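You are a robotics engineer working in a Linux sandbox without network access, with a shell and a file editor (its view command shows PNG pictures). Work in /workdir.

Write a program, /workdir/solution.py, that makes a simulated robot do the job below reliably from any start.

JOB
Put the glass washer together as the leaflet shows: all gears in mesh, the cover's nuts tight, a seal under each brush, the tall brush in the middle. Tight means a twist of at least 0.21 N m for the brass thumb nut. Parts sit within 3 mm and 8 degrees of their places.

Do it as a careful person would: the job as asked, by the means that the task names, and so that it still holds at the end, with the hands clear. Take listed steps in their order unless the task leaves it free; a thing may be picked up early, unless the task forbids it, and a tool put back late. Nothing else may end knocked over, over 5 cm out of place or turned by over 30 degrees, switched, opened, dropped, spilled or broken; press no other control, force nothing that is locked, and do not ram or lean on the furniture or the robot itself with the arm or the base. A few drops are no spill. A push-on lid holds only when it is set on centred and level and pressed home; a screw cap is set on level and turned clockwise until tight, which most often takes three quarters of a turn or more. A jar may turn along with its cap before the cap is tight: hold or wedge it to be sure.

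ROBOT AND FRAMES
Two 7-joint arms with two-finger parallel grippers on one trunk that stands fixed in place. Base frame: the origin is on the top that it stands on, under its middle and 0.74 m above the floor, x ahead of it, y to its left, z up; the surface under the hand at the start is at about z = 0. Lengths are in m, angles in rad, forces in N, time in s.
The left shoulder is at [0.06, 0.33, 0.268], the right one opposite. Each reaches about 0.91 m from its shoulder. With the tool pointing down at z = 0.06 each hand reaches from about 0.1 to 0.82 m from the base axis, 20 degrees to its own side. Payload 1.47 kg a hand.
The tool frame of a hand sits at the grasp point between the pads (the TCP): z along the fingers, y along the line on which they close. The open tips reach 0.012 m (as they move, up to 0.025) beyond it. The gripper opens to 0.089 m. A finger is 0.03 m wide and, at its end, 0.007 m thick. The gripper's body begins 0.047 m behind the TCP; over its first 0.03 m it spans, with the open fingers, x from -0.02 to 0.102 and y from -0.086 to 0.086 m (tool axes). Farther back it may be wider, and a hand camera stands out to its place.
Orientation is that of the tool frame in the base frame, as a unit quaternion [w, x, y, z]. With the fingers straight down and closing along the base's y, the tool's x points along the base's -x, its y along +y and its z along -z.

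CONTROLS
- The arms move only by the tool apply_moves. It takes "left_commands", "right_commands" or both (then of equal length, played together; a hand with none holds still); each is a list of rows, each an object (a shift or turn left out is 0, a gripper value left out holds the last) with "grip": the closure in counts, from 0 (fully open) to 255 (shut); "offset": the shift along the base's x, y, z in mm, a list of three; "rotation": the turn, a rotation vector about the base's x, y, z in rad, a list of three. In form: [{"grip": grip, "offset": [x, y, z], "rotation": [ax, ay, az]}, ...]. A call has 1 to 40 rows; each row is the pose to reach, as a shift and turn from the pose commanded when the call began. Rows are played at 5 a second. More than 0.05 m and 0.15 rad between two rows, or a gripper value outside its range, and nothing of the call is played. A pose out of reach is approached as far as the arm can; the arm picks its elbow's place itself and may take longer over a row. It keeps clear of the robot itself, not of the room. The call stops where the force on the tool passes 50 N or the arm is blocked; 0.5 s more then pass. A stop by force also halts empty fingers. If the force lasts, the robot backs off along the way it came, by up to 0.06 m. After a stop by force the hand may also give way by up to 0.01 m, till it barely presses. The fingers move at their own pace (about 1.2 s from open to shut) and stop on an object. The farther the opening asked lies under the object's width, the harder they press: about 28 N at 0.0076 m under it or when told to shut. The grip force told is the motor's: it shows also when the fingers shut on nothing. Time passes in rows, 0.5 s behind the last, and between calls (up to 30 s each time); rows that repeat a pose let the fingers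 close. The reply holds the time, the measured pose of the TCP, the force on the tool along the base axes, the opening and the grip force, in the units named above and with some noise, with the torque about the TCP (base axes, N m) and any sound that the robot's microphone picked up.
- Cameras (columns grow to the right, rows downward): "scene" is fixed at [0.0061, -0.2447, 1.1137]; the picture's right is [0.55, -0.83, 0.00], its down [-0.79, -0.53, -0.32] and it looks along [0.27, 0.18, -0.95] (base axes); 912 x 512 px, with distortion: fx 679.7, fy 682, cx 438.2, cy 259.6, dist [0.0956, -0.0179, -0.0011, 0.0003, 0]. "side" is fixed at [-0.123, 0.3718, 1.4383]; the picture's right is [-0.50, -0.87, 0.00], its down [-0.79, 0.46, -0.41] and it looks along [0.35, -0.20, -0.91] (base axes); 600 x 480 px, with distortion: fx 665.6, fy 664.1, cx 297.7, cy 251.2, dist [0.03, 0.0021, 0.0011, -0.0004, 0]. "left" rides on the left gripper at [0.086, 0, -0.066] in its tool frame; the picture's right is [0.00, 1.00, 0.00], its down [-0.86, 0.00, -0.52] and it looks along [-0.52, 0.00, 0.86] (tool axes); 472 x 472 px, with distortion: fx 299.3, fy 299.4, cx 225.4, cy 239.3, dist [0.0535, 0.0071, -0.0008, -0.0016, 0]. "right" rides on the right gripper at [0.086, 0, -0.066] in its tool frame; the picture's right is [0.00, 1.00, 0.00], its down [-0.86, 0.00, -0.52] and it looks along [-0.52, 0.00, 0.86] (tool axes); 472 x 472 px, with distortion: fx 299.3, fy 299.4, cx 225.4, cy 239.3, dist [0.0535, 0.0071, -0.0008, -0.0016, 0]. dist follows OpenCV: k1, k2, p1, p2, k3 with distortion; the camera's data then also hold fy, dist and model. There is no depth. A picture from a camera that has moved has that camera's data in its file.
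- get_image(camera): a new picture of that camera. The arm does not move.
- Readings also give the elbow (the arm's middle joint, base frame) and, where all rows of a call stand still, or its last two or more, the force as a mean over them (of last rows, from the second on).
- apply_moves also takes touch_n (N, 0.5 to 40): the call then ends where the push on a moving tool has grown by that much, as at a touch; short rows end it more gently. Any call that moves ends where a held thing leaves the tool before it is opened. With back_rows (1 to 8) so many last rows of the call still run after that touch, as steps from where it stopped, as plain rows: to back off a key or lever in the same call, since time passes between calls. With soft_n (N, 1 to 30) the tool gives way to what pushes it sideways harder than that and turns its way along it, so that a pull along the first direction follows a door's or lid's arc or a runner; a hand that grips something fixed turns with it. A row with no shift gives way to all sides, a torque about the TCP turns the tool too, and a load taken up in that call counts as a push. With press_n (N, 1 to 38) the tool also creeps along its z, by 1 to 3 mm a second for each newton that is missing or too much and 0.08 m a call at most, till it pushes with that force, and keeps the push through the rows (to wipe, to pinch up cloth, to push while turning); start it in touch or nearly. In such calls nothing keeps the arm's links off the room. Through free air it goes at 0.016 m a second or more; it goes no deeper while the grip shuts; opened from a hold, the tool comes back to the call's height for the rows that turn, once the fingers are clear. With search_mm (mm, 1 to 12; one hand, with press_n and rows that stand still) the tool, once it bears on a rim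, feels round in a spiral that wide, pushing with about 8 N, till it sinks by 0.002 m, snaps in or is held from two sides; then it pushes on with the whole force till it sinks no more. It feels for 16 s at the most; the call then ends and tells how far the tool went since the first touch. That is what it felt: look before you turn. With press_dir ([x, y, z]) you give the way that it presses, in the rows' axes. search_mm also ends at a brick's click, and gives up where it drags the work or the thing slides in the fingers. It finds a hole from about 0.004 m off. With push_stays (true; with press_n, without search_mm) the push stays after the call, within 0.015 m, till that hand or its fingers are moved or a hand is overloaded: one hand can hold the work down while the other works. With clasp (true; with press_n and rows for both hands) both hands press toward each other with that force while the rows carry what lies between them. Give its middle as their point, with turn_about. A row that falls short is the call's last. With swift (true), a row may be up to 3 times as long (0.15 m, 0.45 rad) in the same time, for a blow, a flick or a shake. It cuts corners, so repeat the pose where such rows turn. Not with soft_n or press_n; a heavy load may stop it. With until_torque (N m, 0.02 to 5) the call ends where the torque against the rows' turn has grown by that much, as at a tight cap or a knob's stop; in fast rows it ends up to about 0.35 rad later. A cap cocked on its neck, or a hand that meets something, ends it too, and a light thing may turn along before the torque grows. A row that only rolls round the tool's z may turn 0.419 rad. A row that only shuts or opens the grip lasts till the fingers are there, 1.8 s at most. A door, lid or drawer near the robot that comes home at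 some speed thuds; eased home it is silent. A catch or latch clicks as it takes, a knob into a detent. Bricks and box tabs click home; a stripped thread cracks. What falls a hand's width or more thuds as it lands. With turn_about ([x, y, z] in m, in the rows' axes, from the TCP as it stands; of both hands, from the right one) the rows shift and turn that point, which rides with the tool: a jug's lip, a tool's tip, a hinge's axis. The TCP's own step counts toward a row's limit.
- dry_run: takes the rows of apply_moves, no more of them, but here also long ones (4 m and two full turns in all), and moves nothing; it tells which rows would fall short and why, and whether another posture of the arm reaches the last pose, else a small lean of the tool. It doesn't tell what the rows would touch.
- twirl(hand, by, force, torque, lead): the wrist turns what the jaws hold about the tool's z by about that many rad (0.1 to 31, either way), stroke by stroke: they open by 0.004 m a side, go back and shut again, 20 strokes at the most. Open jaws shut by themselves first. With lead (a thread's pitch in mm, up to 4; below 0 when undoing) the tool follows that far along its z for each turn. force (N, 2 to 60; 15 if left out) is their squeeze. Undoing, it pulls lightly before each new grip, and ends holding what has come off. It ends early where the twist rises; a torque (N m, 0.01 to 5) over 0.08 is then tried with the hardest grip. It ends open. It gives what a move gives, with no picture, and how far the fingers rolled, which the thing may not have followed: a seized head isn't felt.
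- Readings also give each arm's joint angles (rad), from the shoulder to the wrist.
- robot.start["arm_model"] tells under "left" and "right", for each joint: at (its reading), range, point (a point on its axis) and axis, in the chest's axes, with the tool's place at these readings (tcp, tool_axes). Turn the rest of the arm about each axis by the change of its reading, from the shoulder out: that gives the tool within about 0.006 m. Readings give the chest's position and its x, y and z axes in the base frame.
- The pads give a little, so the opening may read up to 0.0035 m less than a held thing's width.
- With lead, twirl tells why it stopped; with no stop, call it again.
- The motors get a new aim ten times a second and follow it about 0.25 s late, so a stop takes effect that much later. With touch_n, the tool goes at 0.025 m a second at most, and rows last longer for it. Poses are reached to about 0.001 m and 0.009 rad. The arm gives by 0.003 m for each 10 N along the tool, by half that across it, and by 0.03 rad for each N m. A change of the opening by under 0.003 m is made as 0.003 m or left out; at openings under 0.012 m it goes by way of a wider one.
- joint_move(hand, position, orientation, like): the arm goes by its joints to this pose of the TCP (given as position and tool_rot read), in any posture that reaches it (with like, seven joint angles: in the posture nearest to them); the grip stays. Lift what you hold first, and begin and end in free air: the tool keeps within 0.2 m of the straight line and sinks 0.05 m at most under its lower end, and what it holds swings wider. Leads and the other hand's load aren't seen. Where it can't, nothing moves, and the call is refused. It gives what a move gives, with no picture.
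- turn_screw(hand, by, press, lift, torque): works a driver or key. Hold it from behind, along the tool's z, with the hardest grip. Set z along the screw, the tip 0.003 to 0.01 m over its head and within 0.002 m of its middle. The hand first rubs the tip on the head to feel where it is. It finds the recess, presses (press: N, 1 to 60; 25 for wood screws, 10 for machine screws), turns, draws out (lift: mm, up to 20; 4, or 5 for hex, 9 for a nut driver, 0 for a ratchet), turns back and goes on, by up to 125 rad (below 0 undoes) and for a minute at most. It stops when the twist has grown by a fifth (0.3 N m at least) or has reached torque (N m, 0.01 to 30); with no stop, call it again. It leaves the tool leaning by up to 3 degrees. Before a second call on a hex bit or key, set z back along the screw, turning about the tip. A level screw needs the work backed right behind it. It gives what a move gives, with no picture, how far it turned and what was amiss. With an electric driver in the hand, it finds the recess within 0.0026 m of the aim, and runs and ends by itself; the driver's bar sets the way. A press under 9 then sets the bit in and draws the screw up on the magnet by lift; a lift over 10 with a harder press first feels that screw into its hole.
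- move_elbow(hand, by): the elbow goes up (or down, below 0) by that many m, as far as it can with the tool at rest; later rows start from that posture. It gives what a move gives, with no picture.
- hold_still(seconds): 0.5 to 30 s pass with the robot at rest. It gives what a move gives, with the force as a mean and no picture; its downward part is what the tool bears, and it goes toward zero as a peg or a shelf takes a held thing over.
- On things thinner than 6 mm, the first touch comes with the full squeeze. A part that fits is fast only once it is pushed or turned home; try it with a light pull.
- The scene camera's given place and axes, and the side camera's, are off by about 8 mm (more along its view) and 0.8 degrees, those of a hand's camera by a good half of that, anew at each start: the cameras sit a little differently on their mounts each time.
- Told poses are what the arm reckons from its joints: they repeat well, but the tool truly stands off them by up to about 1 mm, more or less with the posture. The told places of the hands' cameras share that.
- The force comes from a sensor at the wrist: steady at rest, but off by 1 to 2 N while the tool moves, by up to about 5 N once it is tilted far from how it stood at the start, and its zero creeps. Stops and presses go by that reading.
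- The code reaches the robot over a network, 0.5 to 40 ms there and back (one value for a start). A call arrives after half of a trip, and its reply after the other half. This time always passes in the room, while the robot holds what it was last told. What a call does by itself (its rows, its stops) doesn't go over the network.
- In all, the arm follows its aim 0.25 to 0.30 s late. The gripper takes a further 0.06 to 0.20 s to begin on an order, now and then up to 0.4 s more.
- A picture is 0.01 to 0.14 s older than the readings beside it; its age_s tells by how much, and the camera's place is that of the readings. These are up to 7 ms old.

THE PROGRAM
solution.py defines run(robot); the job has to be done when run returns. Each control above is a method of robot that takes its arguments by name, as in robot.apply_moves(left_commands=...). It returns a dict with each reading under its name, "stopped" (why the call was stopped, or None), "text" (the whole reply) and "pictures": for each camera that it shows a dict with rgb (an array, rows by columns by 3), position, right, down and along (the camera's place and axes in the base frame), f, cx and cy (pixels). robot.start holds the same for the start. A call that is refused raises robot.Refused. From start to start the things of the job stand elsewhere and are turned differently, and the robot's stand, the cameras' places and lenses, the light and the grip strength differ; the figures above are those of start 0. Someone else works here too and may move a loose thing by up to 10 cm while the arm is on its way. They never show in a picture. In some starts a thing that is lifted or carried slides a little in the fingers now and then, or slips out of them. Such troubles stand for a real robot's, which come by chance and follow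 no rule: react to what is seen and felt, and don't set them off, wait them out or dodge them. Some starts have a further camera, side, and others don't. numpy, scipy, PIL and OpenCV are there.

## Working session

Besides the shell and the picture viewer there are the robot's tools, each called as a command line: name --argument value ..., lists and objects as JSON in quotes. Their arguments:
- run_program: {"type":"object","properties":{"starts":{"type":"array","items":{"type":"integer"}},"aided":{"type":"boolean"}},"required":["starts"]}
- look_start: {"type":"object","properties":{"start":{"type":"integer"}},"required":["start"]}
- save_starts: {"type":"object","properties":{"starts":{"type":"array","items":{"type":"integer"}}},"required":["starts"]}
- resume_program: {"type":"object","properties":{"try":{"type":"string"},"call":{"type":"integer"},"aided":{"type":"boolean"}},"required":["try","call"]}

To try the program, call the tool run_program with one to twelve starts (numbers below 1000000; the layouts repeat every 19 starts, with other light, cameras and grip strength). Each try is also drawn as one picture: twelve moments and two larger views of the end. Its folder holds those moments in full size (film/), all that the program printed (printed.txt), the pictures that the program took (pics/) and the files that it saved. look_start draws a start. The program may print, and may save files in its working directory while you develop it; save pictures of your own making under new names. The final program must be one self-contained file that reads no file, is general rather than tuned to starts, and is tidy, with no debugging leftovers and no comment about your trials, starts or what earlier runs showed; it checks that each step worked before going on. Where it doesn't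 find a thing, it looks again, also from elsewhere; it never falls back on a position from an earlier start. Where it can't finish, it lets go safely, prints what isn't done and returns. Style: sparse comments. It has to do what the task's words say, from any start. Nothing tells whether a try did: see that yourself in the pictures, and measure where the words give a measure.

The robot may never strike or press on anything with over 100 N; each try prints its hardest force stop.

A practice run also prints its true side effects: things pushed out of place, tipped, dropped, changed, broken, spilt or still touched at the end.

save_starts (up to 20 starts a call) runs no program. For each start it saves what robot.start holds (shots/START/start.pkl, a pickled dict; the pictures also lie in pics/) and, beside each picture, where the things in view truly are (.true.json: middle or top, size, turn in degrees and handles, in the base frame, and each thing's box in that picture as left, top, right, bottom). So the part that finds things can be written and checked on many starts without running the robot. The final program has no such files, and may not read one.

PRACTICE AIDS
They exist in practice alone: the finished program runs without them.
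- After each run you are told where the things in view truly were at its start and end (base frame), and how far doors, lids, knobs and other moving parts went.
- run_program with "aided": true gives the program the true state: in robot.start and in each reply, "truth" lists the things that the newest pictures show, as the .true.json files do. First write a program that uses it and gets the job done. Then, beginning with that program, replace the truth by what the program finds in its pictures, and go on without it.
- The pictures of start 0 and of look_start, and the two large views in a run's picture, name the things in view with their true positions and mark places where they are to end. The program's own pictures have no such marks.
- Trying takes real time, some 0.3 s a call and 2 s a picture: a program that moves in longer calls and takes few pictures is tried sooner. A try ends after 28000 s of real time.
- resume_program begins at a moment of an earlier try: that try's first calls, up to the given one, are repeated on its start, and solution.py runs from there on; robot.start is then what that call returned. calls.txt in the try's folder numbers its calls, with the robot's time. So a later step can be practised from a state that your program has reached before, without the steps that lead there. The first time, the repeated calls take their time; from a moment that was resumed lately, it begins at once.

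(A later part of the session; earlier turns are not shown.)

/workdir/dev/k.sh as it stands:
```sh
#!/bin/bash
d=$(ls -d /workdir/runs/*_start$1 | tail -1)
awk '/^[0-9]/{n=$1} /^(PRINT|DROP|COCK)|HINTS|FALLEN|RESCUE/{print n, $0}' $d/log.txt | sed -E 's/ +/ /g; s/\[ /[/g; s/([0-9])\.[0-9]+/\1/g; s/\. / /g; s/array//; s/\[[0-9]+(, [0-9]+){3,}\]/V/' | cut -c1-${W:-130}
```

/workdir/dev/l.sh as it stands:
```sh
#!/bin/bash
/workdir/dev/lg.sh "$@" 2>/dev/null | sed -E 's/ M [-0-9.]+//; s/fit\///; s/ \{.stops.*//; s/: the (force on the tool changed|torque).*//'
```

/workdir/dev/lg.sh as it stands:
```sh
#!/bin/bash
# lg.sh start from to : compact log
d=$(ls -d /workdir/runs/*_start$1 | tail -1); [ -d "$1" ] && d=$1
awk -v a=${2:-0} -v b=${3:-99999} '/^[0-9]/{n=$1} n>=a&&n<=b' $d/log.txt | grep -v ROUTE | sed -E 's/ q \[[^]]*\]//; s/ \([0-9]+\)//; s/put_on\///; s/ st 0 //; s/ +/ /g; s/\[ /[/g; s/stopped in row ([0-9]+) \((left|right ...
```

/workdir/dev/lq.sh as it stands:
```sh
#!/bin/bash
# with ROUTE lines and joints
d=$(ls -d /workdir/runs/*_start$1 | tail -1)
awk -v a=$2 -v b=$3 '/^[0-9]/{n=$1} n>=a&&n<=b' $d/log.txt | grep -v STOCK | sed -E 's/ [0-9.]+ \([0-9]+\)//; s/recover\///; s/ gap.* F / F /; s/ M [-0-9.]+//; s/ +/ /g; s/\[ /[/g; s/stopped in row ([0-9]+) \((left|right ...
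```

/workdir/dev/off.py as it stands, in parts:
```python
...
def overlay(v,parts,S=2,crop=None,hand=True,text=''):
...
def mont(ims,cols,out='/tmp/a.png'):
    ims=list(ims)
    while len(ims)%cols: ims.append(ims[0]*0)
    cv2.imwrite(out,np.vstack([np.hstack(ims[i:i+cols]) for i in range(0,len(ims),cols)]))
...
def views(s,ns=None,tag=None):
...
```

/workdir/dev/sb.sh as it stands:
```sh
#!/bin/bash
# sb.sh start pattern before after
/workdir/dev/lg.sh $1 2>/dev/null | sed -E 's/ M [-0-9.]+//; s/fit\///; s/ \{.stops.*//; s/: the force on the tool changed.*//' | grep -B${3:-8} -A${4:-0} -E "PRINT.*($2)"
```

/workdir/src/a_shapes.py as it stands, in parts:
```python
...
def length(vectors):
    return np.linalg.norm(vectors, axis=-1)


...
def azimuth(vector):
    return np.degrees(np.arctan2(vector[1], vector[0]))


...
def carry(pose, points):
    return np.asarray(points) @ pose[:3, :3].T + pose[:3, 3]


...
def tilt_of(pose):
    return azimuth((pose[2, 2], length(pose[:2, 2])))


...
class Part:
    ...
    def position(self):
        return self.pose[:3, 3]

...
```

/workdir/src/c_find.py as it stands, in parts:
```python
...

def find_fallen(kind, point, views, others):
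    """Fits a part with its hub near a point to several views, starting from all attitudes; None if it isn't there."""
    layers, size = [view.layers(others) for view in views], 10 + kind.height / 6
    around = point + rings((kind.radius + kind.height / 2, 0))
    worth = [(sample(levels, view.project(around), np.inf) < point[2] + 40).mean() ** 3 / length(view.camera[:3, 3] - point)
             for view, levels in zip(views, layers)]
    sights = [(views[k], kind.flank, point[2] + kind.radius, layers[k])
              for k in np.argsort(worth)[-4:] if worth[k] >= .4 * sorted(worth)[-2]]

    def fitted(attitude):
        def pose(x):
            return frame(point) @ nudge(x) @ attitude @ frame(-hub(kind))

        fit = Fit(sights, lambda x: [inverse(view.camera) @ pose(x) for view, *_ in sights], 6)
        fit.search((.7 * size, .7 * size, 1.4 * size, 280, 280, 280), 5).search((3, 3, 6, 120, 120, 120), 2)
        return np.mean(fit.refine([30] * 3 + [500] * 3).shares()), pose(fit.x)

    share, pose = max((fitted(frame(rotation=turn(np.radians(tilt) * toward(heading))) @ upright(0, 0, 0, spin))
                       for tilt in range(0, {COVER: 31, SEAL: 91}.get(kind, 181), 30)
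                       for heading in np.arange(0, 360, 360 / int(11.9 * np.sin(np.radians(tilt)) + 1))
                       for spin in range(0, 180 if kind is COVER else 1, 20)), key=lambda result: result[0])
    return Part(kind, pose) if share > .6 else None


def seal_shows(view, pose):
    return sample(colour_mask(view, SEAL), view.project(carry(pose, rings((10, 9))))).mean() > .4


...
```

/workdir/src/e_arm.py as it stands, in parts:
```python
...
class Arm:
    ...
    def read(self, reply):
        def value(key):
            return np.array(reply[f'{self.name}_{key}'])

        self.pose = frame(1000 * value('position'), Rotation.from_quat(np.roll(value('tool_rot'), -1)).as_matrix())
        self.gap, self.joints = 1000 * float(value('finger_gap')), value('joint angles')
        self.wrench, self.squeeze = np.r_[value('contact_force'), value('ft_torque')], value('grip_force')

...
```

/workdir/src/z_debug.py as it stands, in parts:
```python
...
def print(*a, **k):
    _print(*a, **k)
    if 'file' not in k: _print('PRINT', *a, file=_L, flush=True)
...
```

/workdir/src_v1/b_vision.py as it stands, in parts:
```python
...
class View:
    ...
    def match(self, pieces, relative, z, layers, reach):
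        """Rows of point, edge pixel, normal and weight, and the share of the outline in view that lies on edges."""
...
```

```bash
cd /workdir && dev/lq.sh 7 545 548; echo; dev/lq.sh 4 478 482; echo; dev/lq.sh 18 580 584 | tail -3; dev/lq.sh 18 796 799; echo; W=130 dev/l.sh 7 236 252 | cut -d' ' -f1,4-; echo;  W=150 dev/l.sh 4 340 360 | grep -E "MEASURE.*seal|lower|PRINT"; grep -h -B3 "PRINT.*stopped" runs/025_start2/log.txt | grep -v ROUTE | sed -E 's/ [0-9.]+ \([0-9]+\)//; s/recover\///; s/ gap.* F / F /; s/ +/ /g' | cut -c1-250 | head -12
```

```text
545 r rescue/look_round [549.8 -495.5 240.1] h-45.0/15.1 F [0. 0.6 -0.3] q [-0.41 -0.01 0.13 2.09 -0.17 0.84 0.6 ] st 17 
 ROUTE hazard 51.8 stops 2
547 r rescue/look_round/travel [507.3 -545.2 209.2] h-31.8/-0.6 F [-0.2 1.4 0.2] q [-0.16 0.12 -0.28 1.96 0. 1.09 0.11] st 76 stopped (right hand): the force on the tool passed its limit at 50 N (the readings are from after the st
PRINT 16 stopped (right hand): the force on the tool passed its limit
548 r let_go/rise [507.6 -545.1 223.5] h-31.9/-0.6 F [-0.3 1.5 -1. ] q [-0.16 0.11 -0.28 1.93 0. 1.13 0.11] st 76 
 ROUTE hazard 12.6 stops 3

478 r rescue/look_round/travel [502.7 -584.3 250.6] h105.1/0.0 F [0.3 0.4 -0.7] q [-1.64 0.33 1.26 1.82 -0.33 1.24 -2.12] st 13 
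479 r rescue/look_round/travel [459.9 -572.1 250.3] h-33.4/-26.7 F [0. 0. -0.5] q [-1.06 0.46 0.65 1.44 -0.16 1.79 0.18] st 19 
480 r rescue/look_round/travel [506.8 -551.8 215.3] h-155.3/10.5 F [0.2 0.6 -0.9] q [0.44 0.71 -1.25 1.56 0.56 1.64 1.82] st 0 stopped (right hand): the arm was blocked (forearm on something outside); the commanded pose is now the
PRINT 14 stopped (right hand): the arm was blocked (forearm on someth
481 r let_go/rise [506.5 -552. 229.9] h-155.3/10.5 F [0.1 0.3 -0.9] q [0.43 0.7 -1.26 1.53 0.55 1.67 1.83] st 23 {'the right forearm leant on something, up to 9 N': '', 'hardest press of base, trunk or arm so far': '55 N'}
 ROUTE hazard 8.9 stops 3
482 r track_washer/overview/use/park/travel [495.4 -553.1 219.6] h-153.7/9.2 F [0.1 0.5 -0.7] q [0.4 0.67 -1.21 1.56 0.53 1.67 1.78] st 21 stopped (right hand): the arm was blocked; the commanded pose is now the measured one {'the
PRINT 14 stopped (right hand): the arm was blocked; the commanded pos

 MEASURE 585 short brush slack 6 [435.33 473.5 30.57] moved [2.32 2.49] -0.00 share 0.27
 MEASURE 585 short brush slack 18 [440.46 463.22 30.57] moved [7.45 -7.79] -0.00 share 0.32
PRINT 16 the short brush is not where it was seen
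796 r rescue/look_round/travel [519.8 -404.8 249.6] h-25.0/15.0 F [-0.3 0.6 0.4] q [-0.14 -0.2 0. 2.27 -0.1 0.82 0.36] st 0 
797 r rescue/look_round/travel [570.2 -402.8 249.4] h14.9/0.1 F [-0.3 0.6 0.2] q [1.05 0.63 -1.51 1.77 0.65 1.37 -0.85] st 6 
798 r rescue/look_round/travel [570.2 -403. 240.4] h14.8/0.1 F [-0.2 1.2 0.5] q [1.05 0.64 -1.5 1.79 0.65 1.35 -0.86] st 3 
799 r rescue/look_round [570.1 -402.9 240.3] h14.8/0.1 F [-0.2 1. 0.5] q [1.05 0.64 -1.5 1.79 0.65 1.35 -0.86] st 2 
 ROUTE hazard 89.7 stops 2
PRINT 17 the right arm has no clear way

236 push_home/bear_down [389.6 51.2 148.8] h59.4/0.4 gap 16.7 g 0.1 F [-1.9 -2.3 9.2] 
237 push_home/bear_down [389.1 51. 137.4] h59.3/0.6 gap 16.7 g 0.0 F [0.2 0.1 7.1] 
238 push_home/bear_down [389.2 51.1 127.5] h59.3/0.6 gap 16.7 g 0.0 F [-0.1 -0.1 7.1] 
239 push_home/bear_down [389.2 51.2 124.3] h59.3/0.5 gap 16.7 g 0.0 F [-0.1 0. 8.2] 
240 push_home/rise [389.3 51.2 124.2] h59.3/0.5 gap 16.7 g 0.6 F [-1.9 -2.2 12. ] 
241 push_home [388.9 50.6 173.5] h59.4/0.1 gap 16.7 g 0.0 F [-0.1 -0.2 0. ] 
 seal [449.26 -342.41 5. ] 18.2 15
 seal [441.69 -177.62 5. ] 0.1 0
242 fetch/take/travel [441.9 -178. 168.8] h0.0/0.3 gap 16.7 g 0.1 F [0.1 -0.1 0.2] 
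243 fetch/take/travel [441.2 -177.6 69.3] h0.0/-0.2 gap 33.6 g 0.0 F [-0.4 -0.2 -0.1] 
244 fetch/take [441.5 -177.7 70. ] h0.0/-0.1 gap 33.6 g 0.1 F [-0.2 -0.3 0.2] 
 seal slack 6 [441.12 -177.98 5. ] moved [-0.56 -0.35] -0.00 share 0.93
 seal slack 18 [441.12 -177.97 5. ] moved [-0.56 -0.35] -0.00 share 0.93
246 fetch/take/settle [441.3 -178.3 65.2] h0.0/-0.1 gap 33.6 g 0.0 F [-0.2 0.1 0.3] 
247 fetch/take/lower [440.7 -178. 31.4] h0.0/-0.2 gap 33.6 g 0.0 F [-0.1 -0.1 0.1] 
248 fetch/take/lift/grip [440.9 -177.8 32.5] h0.0/-0.1 gap 19.6 g 0.2 F [-0.2 -0.3 0.2] 
249 fetch/take/lift/grip [440.9 -177.8 32.5] h0.0/-0.1 gap 19.6 g 0.0 F [-0.1 -0.3 0.2] 
250 fetch/take/lift/grip [440.9 -177.8 32.5] h0.0/-0.1 gap 19.6 g 0.0 F [0. -0.2 0.1] 
251 fetch/take/lift/grip [440.9 -177.8 32.5] h0.0/-0.1 gap 19.6 g 0.0 F [-0.1 -0.3 0.2] 
252 fetch/take/lift/grip [440.9 -177.8 32.5] h0.0/-0.1 gap 19.6 g 0.2 F [-0.1 -0.2 0.2] 
PRINT fingers missed the seal

 MEASURE 342 seal slack 6 [336.82 -456.54 5. ] moved [-0.29 -0.55] 0.00 share 0.78
 MEASURE 342 seal slack 18 [336.81 -456.53 5. ] moved [-0.3 -0.55] -0.00 share 0.78
344 465.8 r fetch/take/lower [336.1 -458.1 39.4] h55.1/14.9 gap 33.6 g 0.0 F [-0.1 0.5 -0.4]STOP7
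PRINT 13 the hand met something at the seal
 MEASURE 360 seal slack 6 [338.37 -454.57 5. ] moved [1.21 1.71] -0.00 share 0.21
 MEASURE 360 seal slack 18 [328.74 -443.04 5. ] moved [-8.43 13.24] -0.00 share 0.32
PRINT 13 the seal is not where it was seen
58 r fit/put_on/insert/travel [ 341.7 -373.4 150.3] h-19.2/-0.1 F [ 0.1 0. -0.3] M -0.01 q [-0.15 -0.55 -0. 2.78 -0. 0.92 0.18] st 0 
DROP pinion 0.6512405107711616 [398.3 -33.02 153.19]
59 r fit/put_on/insert/travel [ 419.5 -212. 190.6] h58.6/43.6 F [-0.4 -1.4 -0.7] M 0.00 q [ 1.17 -1.13 -1.31 2.81 -0.86 0.5 -0.4 ] st 69 stopped in row 9 (right hand): the arm was blocked (forearm on something outside); the commanded pose is now the 
PRINT 0 stopped in row 9 (right hand): the arm was blocked (forearm 
--
585 r rescue/let_go/set_down/travel [437.8 265.9 208.5] h77.6/3.2 F [-14.4 -40.5 -9.4] M 1.60 q [ 0.95 1.06 0.13 0.49 -0.04 1.56 -0.34] st 10 {'right hand out of reach, approached as far as the arm can': 'row 1 (row 1: the arm is stretched; short by 
586 r rescue/let_go/set_down/travel [439.6 269.8 209.1] h78.5/4.1 F [-14.5 -43.2 -8.8] M 1.72 q [ 0.95 1.11 0.13 0.39 -0.04 1.59 -0.36] st 12 {'right hand out of reach, approached as far as the arm can': 'row 1 (row 1: the arm is stretched; short by 
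587 r rescue/let_go/set_down/travel [437.9 267.6 183.5] h78.4/2.2 F [-0.7 0.2 -7.8] M 0.03 q [ 0.97 1.18 0.08 0.33 -0.01 1.62 -0.37] st 13 stopped in row 1 (right hand): the force on the tool passed its limit at 50 N (the readings are from after the 
PRINT 6 stopped in row 1 (right hand): the force on the tool passed 
--
597 r let_go/rise [421.6 287.9 193.8] h85.5/4.8 F [ -1.3 -25.2 -17.2] M 0.46 q [ 0.99 1.17 0.13 0.34 -0.05 1.58 -0.45] st 13 {'right hand out of reach, approached as far as the arm can': 'row 5 (row 5: the arm is stretched; short by 0.008 m and 0.0 r
598 r track_washer/overview/use/park/travel [422.2 289.2 195.3] h85.5/5.3 F [-0.6 -2.4 -3.2] M 0.06 q [ 0.99 1.17 0.14 0.33 -0.04 1.58 -0.45] st 13 stopped in row 2 (right hand): the arm was blocked (hand on the other arm); the commanded pose is now 
```

```bash
cd /workdir && export OMP_NUM_THREADS=1 OPENBLAS_NUM_THREADS=1; W=150 dev/l.sh 4 337 346 | cut -c1-150; for s in 76 118; do W=150 dev/sb.sh $s 'met something' 9 0 | grep -E "PLAN|MEASURE|lower"; done; cd dev; ./py <<'E'
V=views(4,[342,360])
ims=[overlay(v,v.parts,1,text=str(n)) for n,v in V.items()]
mont(ims,2)
for p in V[342].parts: 
    if p.position[1]<-300: print(p.kind.name,p.position)
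print([(a[:2,3],azimuth(a[:,0]),h) for a,h in V[342].trays])
E
```

```text
337 456.4 r push_home [346.8 45.1 172.2] h62.1/-0.1 gap 16.8 g 0.0 F [-0.1 -0.2 -0.8] 
 PLAN right seal [337.11 -455.99 5. ] 19.1 15
338 457.9 r fetch/take/travel [346.3 44.7 190.2] h62.3/-0.1 gap 16.8 g 0.1 F [0. -0.1 -0.8] 
339 460.3 r fetch/take/travel [335.6 -457.8 189. ] h55.2/15.1 gap 16.8 g 0.1 F [0. -0.1 -0.9] 
340 461.7 r fetch/take/travel [335.9 -457.5 72.9] h55.2/15.0 gap 33.6 g 0.2 F [0.3 -0.4 -0.4] 
341 462.7 r fetch/take [335.7 -457.6 72.9] h55.2/15.1 gap 33.6 g 0.1 F [-0.2 0. -0.7] 
 MEASURE 342 seal slack 6 [336.82 -456.54 5. ] moved [-0.29 -0.55] 0.00 share 0.78
 MEASURE 342 seal slack 18 [336.81 -456.53 5. ] moved [-0.3 -0.55] -0.00 share 0.78
343 463.6 r fetch/take/settle [336. -457.7 68.4] h55.2/15.1 gap 33.6 g 0.1 F [-0.3 -0.1 -0.8] 
344 465.8 r fetch/take/lower [336.1 -458.1 39.4] h55.1/14.9 gap 33.6 g 0.0 F [-0.1 0.5 -0.4]STOP7
PRINT 13 the hand met something at the seal
345 467.5 r recover/let_go/rise [335.4 -457.7 150.4] h55.1/15.0 gap 33.6 g 0.1 F [-0.1 0. -1. ] 
346 469.3 r recover/track_washer/overview/use/park/travel [335.5 -458. 170.9] h55.1/14.9 gap 33.6 g 0.1 F [-0.3 0. -1. ] 
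 MEASURE 484 seal slack 6 [388.92 -401.45 5. ] moved [-0.28 -0.98] -0.00 share 0.86
 MEASURE 484 seal slack 18 [388.92 -401.45 5. ] moved [-0.28 -0.98] -0.00 share 0.85
488 730.8 r fetch/take/lower [377.7 -397.8 39.1] h45.0/-0.3 gap 34.5 g 0.2 F [0.2 0. 1.4]STOP7
 PLAN right seal [338.68 -458.33 5. ] [18.77 55. 15. ]
 MEASURE 566 seal slack 6 [337.13 -456.31 5. ] moved [-1.55 2.02] -0.00 share 0.82
 MEASURE 566 seal slack 18 [337.13 -456.32 5. ] moved [-1.54 2.01] -0.00 share 0.82
568 822.6 r fetch/take/lower [336. -457.4 40.6] h55.2/15.1 gap 33.6 g 0.1 F [0.3 1.4 -0.5]STOP7
tall brush [ 407.08 -446.74    5.  ]
pinion [ 267.27 -438.32    5.  ]
nut [ 408.94 -319.13    5.  ]
nut [ 408.21 -375.23    5.  ]
seal [ 337.11 -455.99    5.  ]
[(array([307.93, 274.16]), np.float64(1.9091525077819818), array([164.78, 145.22])), (array([ 294.16, -344.52]), np.float64(89.24615478515625), array([145.5 , 164.74]))]
```

View /tmp/a.png

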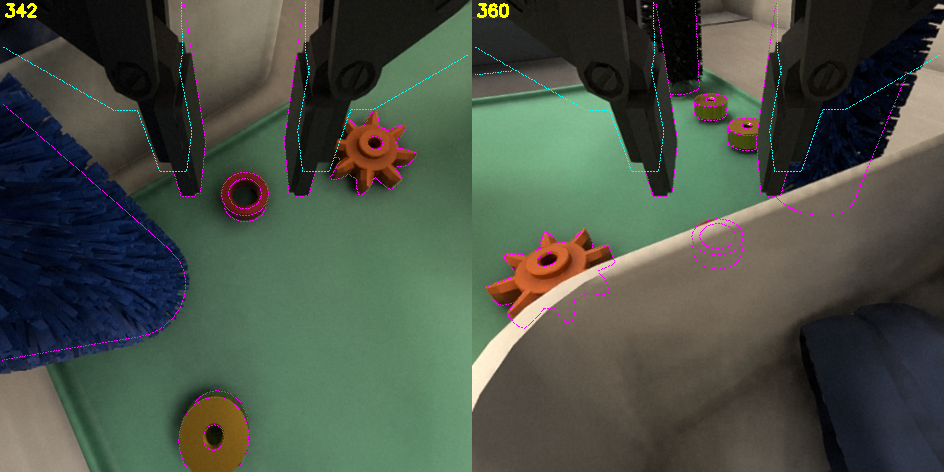

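```bash
cd /workdir && W=135 dev/l.sh 3 299 312 | cut -d' ' -f1,4- | sed 's/push_home/ph/; s/ h[-0-9.]*\/[-0-9.]*//'; echo; W=135 dev/sb.sh 120 'force on' 13 0 | cut -d' ' -f1,4- | sed 's/push_home/ph/; s/ h[-0-9.]*\/[-0-9.]*//'; for s in 3 4 7 18 6 8; do echo -n "$s: "; awk '/^COCK/{c=1;n=0} c&&/push_home \[/{printf "%s ", $0~/gap 1[5-8]/?"END":"drag"; if($0~/gap 1[5-8]/)c=0} END{print ""}' runs/025_start$s/log.txt; done
```

```text
299 ph/bear_down [346. 179.5 169.8] gap 8.3 g 0.0 F [-0.1 0.3 -0.3] 
300 ph/bear_down [345.8 179.5 167.8] gap 8.3 g 0.1 F [-0.5 1. 1.4] 
301 ph/bear_down [345.8 179.8 167.1] gap 8.3 g 0.1 F [-1.3 -1.3 5.3] 
302 ph/bear_down [345.8 179.8 167. ] gap 8.3 g 0.0 F [-0.9 -1.8 9. ] 
303 ph/bear_down [345.9 180.1 166.7] gap 8.3 g 0.4 F [-1. -2. 12.3] 
304 ph/bear_down [346. 180.1 166. ] gap 8.6 g 0.1 F [-1.2 -1. 13.6] 
305 ph/bear_down [346.1 180.1 166. ] gap 8.6 g 0.4 F [-2.1 -2.6 16.9] 
306 ph [345.9 179.9 166. ] gap 8.6 g 0.3 F [-0.1 1.2 15. ] 
307 ph/bear_down [345.9 179.8 166. ] gap 8.6 g 0.0 F [-1.2 -0.6 19.2] 
308 ph [345.9 179.4 166. ] gap 8.6 g 0.5 F [-0.7 3. 18. ] 
309 ph/bear_down [345.7 179.2 165.8] gap 8.6 g 0.3 F [-1.6 -0.2 21.5] 
310 ph/bear_down [345.5 179. 165.5] gap 8.6 g 0.1 F [-2.8 -2.2 24.5] 
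311 ph [342.8 175.1 158.1] gap 8.6 g 0.8 F [-0.4 0.4 1.3]STOP1: the force on the tool passed its li
PRINT the force on the tool passed 
312 recover/let_go/rise [342.7 175.2 209.2] gap 8.3 g 0.0 F [-0.1 0.2 -0.5] 

487 ph/bear_down [331.9 193.6 166.4] gap 8.4 g 0.3 F [-0.9 -1.2 6.6] 
488 ph/bear_down [332. 193.8 165.8] gap 8.4 g 0.1 F [-0.9 -1. 10. ] 
489 ph/bear_down [332.1 194.1 165.5] gap 8.4 g 0.1 F [-1.5 -1.9 12.9] 
490 ph/bear_down [332.2 194.3 166.2] gap 8.4 g 0.2 F [-2.3 -3. 17.6] 
491 ph [331.8 194. 166.5] gap 8.7 g 1.5 F [0. 1.4 15.1] 
492 ph/bear_down [331.8 194.1 166.4] gap 8.7 g 0.6 F [-2.3 -3. 21. ] 
493 ph [331.7 193.9 166.5] gap 8.7 g 0.1 F [-1.3 1.6 19.5] 
494 ph/bear_down [331.7 193.9 166.4] gap 8.7 g 0.6 F [-2.2 -0.6 23.6] 
495 ph/bear_down [331.7 193.9 166.4] gap 8.7 g 0.3 F [-2.5 -3.2 28.4] 
496 ph [331.6 193.8 166.5] gap 8.7 g 0.5 F [-1.4 1.3 27.1] 
497 ph/bear_down [331.7 193.9 166.4] gap 8.7 g 0.6 F [-2.7 -3.5 32.3] 
498 ph [331.6 193.7 166.4] gap 8.7 g 0.9 F [-1.5 1.3 30.5] 
499 ph/bear_down [330.8 190.9 159.2] gap 8.4 g 0.5 F [-0.5 -0.8 1.6]STOP2: the force on the tool pa
PRINT the force on the tool passed its limit at 60 N (the readings are from after the stop); the commanded pose is now 
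3: drag END 
4: drag END 
7: drag END 
18: drag END 
6: drag END drag END 
8: drag END drag END 
```

```bash
cd /workdir && export OMP_NUM_THREADS=1 OPENBLAS_NUM_THREADS=1; cd dev; cat > t5.py <<'E'
import re
src=open('/workdir/src/c_find.py').read()
exec(src[src.index('def find_fallen'):src.index('def seal_shows')].replace('return Part(kind, pose) if share > .6 else None','return Part(kind,pose),share').replace('def find_fallen','def ff'))
for s in eval(sys.argv[1]):
    d=f'/workdir/runs/025_start{s}';seen=[]
    for l in open(d+'/log.txt'):
        m=re.match(r'  FALLEN (.*?) \[(.*?)\] (\[.*?\]) \(array\((\[.*?\])\), (\d+), (-?\d+)',l)
        if not m: continue
        k=KINDS[m[1]];pt=np.array(m[2].split(),float);ns=eval(m[3]);c=np.array(eval(m[4]))
        if len(ns)<10 or any(length(c-o)<8 for o in seen): continue
        seen.append(c)
        V=[v for v in views(d,ns).values() if 'look_round' not in v.tag]
        p,sh=ff(k,pt,V,V[-1].parts)
        print(s,k.name,c.round(),m[5],m[6],'| survey only: share %.2f'%sh,(carry(p.pose,(0,0,k.height/2))-c).round(1),round(tilt_of(p.pose)),round(azimuth(p.pose[:,2])),flush=True)
E
(./py '[0,2,5,9]' < t5.py > /tmp/o1 2>&1 &) ; ./py '[17,3,7,18,8]' < t5.py > /tmp/o2 2>&1; sleep 20; cat /tmp/o1 /tmp/o2
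```

```text
0 gear [ 288. -136.   22.] 106 -100 | survey only: share 0.82 [ 0.2  0.  -0.1] 105 -100
0 gear [ 200. -337.   25.] 110 89 | survey only: share 0.88 [0.3 0.1 0.4] 110 89
0 gear [ 254. -359.   25.] 110 43 | survey only: share 0.87 [0.3 0.3 0.1] 110 43
0 gear [261. -46.  42.] 164 -96 | survey only: share 0.70 [-0.4 -0.1 -1.3] 164 -95
2 cover [393. 179.  58.] 18 64 | survey only: share 0.97 [ 0.1  0.3 -0.2] 19 63
5 gear [ 259. -217.   24.] 103 -83 | survey only: share 0.81 [0.2 0.  0.9] 102 -83
5 cover [396.  91.  62.] 20 64 | survey only: share 0.97 [-0.   0.2  0. ] 20 64
9 gear [ 405. -117.   26.] 111 5 | survey only: share 0.85 [ 0.  -0.3 -0.1] 110 5
9 gear [ 239. -308.   23.] 106 51 | survey only: share 0.73 [-0.2 -0.2 -0.5] 106 51
9 gear [ 162. -323.   49.] 15 -180 | survey only: share 0.85 [ 0.4 -0.1  0.1] 15 -179
17 pinion [ 273. -207.   27.] 50 -12 | survey only: share 0.80 [-2.7  0.5 -2.1] 128 169
17 gear [ 249. -269.   25.] 110 152 | survey only: share 0.83 [ 0.2 -0.2  0.3] 110 152
17 gear [387. -65.  75.] 104 -9 | survey only: share 0.74 [-0.1 -0.2 -1. ] 104 -9
3 short brush [520.  83.  25.] 90 10 | survey only: share 0.70 [ 0.3 -0.3  1.2] 90 10
3 short brush [328. 390.  31.] 89 -11 | survey only: share 0.83 [ 0.  -0.1 -2.1] 90 -12
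3 short brush [338. 253.  28.] 94 -159 | survey only: share 0.71 [-0.6 -0.1 -1.7] 94 -159
3 tall brush [ 402. -127.   25.] 86 132 | survey only: share 0.61 [ 0.5 -0.8 -0.2] 84 131
7 short brush [256. 195.  32.] 104 -98 | survey only: share 0.71 [ 0.2 -0.1 -0.7] 104 -98
7 short brush [330. 380.  31.] 89 -9 | survey only: share 0.86 [ 0.3  0.  -0.3] 89 -9
7 tall brush [ 314. -167.   31.] 89 121 | survey only: share 0.62 [-1.2 -0.2 -6.5] 85 120
18 short brush [361. -97.  31.] 89 -97 | survey only: share 0.65 [ 0.4 -0.4  0.7] 90 -97
18 short brush [457. 421.  31.] 90 -65 | survey only: share 0.71 [-0.3 -0.  -0.2] 91 -65
18 short brush [197. 422.  31.] 90 -72 | survey only: share 0.79 [-0.2  0.6 -0.8] 89 -71
18 short brush [471. 428.  30.] 90 -63 | survey only: share 0.67 [-0.2  0.1 -0.9] 91 -62
18 tall brush [ 687. -132.   26.] 90 -46 | survey only: share 0.69 [-0. -0. -0.] 90 -46
8 nut [375. -20.  58.] 0 26 | survey only: share 0.84 [-0.6  0.2  0.5] 2 27
8 seal [405. -93.  11.] 86 -84 | survey only: share 0.80 [-0.   1.   1.6] 90 95
```

```bash
cd /workdir/dev && export OMP_NUM_THREADS=1 OPENBLAS_NUM_THREADS=1; cat > t6.py <<'E'
import re
src=open('/workdir/src/c_find.py').read()
exec(src[src.index('def find_fallen'):src.index('def seal_shows')].replace('return Part(kind, pose) if share > .6 else None','return Part(kind,pose),share').replace('def find_fallen','def ff'))
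for s in eval(sys.argv[1]):
    d=f'/workdir/runs/025_start{s}';seen=[];out=[]
    for l in open(d+'/log.txt'):
        m=re.match(r'  FALLEN (.*?) \[(.*?)\] (\[.*?\]) None',l)
        if not m: continue
        k=KINDS[m[1]];pt=np.array(m[2].split(),float);ns=eval(m[3])
        if len(ns)<10 or pt[2]>70 or any(length(pt-o)<20 for o in seen): continue
        seen.append(pt)
        V=[v for v in views(d,ns).values() if 'look_round' not in v.tag]
        p,sh=ff(k,pt,V,V[-1].parts)
        out.append('%s %s %.2f'%(k.name[:2],pt.astype(int),sh))
    print(s,'; '.join(out),flush=True)
E
(./py '[0,2,5,9,4,17]' < t6.py > /tmp/o1 2>&1 &) ; ./py '[3,7,18,8]' < t6.py > /tmp/o2 2>&1; sleep 5; cat /tmp/o1 /tmp/o2; cd ..; W=120 dev/k.sh 17 | grep -v None | head -40; W=120 dev/k.sh 2 | grep -v None | head -24
```

```text
0 ge [102 358  10] 0.53; ge [ 102 -306   10] 0.52
2 
5 
9 
4 sh [ 512 -618   10] 0.49
17 ge [ 550 -520   58] 0.57
3 
7 sh [ 560 -510   22] 0.51; ta [ 314 -172   28] 0.57; ta [ 344 -224   34] 0.52; ta [ 284 -120   22] 0.52; ta [ 254 -174   10] 0.51
18 sh [460 428  22] 0.68; ta [ 642 -136   46] 0.44; ta [ 696 -174   58] 0.59; ta [650 -76  28] 0.51
8 
58 DROP pinion 0 [316 -109 145]
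59 PRINT 0 X pinion
133 HINTS pinion [272 -208 10.]
146 FALLEN pinion [272 -208 10.] V (([272, -207, 26]), 50, -12)
146 RESCUE PLAN left 10 (45, -5, -7)
146 RESCUE PLAN right 10 (45, -5, -7)
209 DROP gear 0 [313 -26 133]
210 PRINT 2 X gear
275 DROP gear 0 [300 -122 208]
276 PRINT 4 X gear
343 HINTS gear [280 -284 46.] [354 -60 82.] [148 70 160.] [172 -30 160.] [550 -520 58.]
356 FALLEN gear [280 -284 46.] V (([248, -268, 25]), 110, 152)
356 RESCUE PLAN left 29 (-115, -5, -31)
356 RESCUE PLAN right 30 (-125, -15, -31)
383 FALLEN gear [228 -273 37] V (([236 , -241, 24]), 109, 76)
383 RESCUE PLAN left 26 (-85, 24, -106)
383 RESCUE PLAN right 28 (-85, 24, -106)
409 FALLEN gear [242 -278 37] V (([246, -245, 25]), 110, 79)
409 RESCUE PLAN left 26 (-85, 25, -100)
409 RESCUE PLAN right 27 (-85, 25, -103)
435 FALLEN gear [242 -278 37] V (([250, -245, 25]), 110, 83)
435 RESCUE PLAN left 26 (-85, 25, -95)
435 RESCUE PLAN right 28 (-85, 25, -99)
461 FALLEN gear [354 -60 82.] V (([387, -64, 74]), 104, -9)
461 RESCUE PLAN left 25 (-55, 49, 173)
461 RESCUE PLAN right 22 (-55, 49, 171)
524 PRINT 4 the gear is not where it was seen
586 HINTS gear [212 -258 28.] [148 70 160.] [172 -34 160.] [556 -526 28.] [528 254 160.]
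599 FALLEN gear [212 -258 28.] V (([248, -263, 24]), 111, -9)
599 RESCUE PLAN left 78 (-125, -14, 173)
599 RESCUE PLAN right 68 (-55, 56, 173)
606 PRINT 4 the hand met something at the gear
615 DROP gear 0 [320 -216 187]
616 PRINT 5 X gear
681 HINTS gear [216 -256 34.] [172 -32 160.] [150 70 160.] [554 -524 40.] [102 358 10.]
694 FALLEN gear [216 -256 34.] V (([248, -263, 24]), 110, -9)
694 RESCUE PLAN left 53 (-105, 5, 173)
694 RESCUE PLAN right 55 (-105, 5, 173)
707 PRINT 5 the left hand cannot rise
749 DROP cover 0 [380 156 171]
58 DROP pinion 0 [398 -33 153]
59 PRINT 0 stopped in row 9 (right hand): the arm was blocked (forearm 
130 DROP gear 0 [329 -140 153]
131 PRINT 2 X gear
189 DROP gear 0 [299 -39 157]
190 PRINT 4 X gear
259 HINTS gear [538 394 100.] [538 154 70.] [102 -70 118.] [538 246 160.] [300 -34 76.]
264 PRINT 4 the left arm has no clear way
324 HINTS gear [538 392 94.] [538 154 70.] [538 246 160.] [300 -34 76.] [144 70 160.]
329 PRINT 4 the left arm has no clear way
336 PRINT 5 the gear is not where it was seen
400 HINTS gear [538 392 94.] [538 160 82.] [538 246 160.] [146 70 160.] [300 -32 76.]
405 PRINT 5 the left arm has no clear way
465 HINTS gear [538 394 94.] [538 156 76.] [172 -32 160.] [300 -34 76.] [102 70 124.]
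470 PRINT 5 the left arm has no clear way
483 DROP cover 0 [376 148 169]
484 PRINT 6 X cover
553 HINTS cover [394 182 64.] [478 -246 16.] [314 -384 148.] [404 -224 16.] [412 -332 16.]
566 FALLEN cover [394 182 64.] V (([393, 179, 58]), 18, 64)
566 RESCUE PLAN left 0 (-5, -22, 41)
566 RESCUE PLAN right 0 (5, -13, 60)
587 PRINT 6 stopped in row 1 (right hand): the force on the tool passed 
598 PRINT 6 stopped in row 2 (right hand): the arm was blocked (hand on 
605 PRINT sim 1168 s, real 2419 s, cpu 473 s
```

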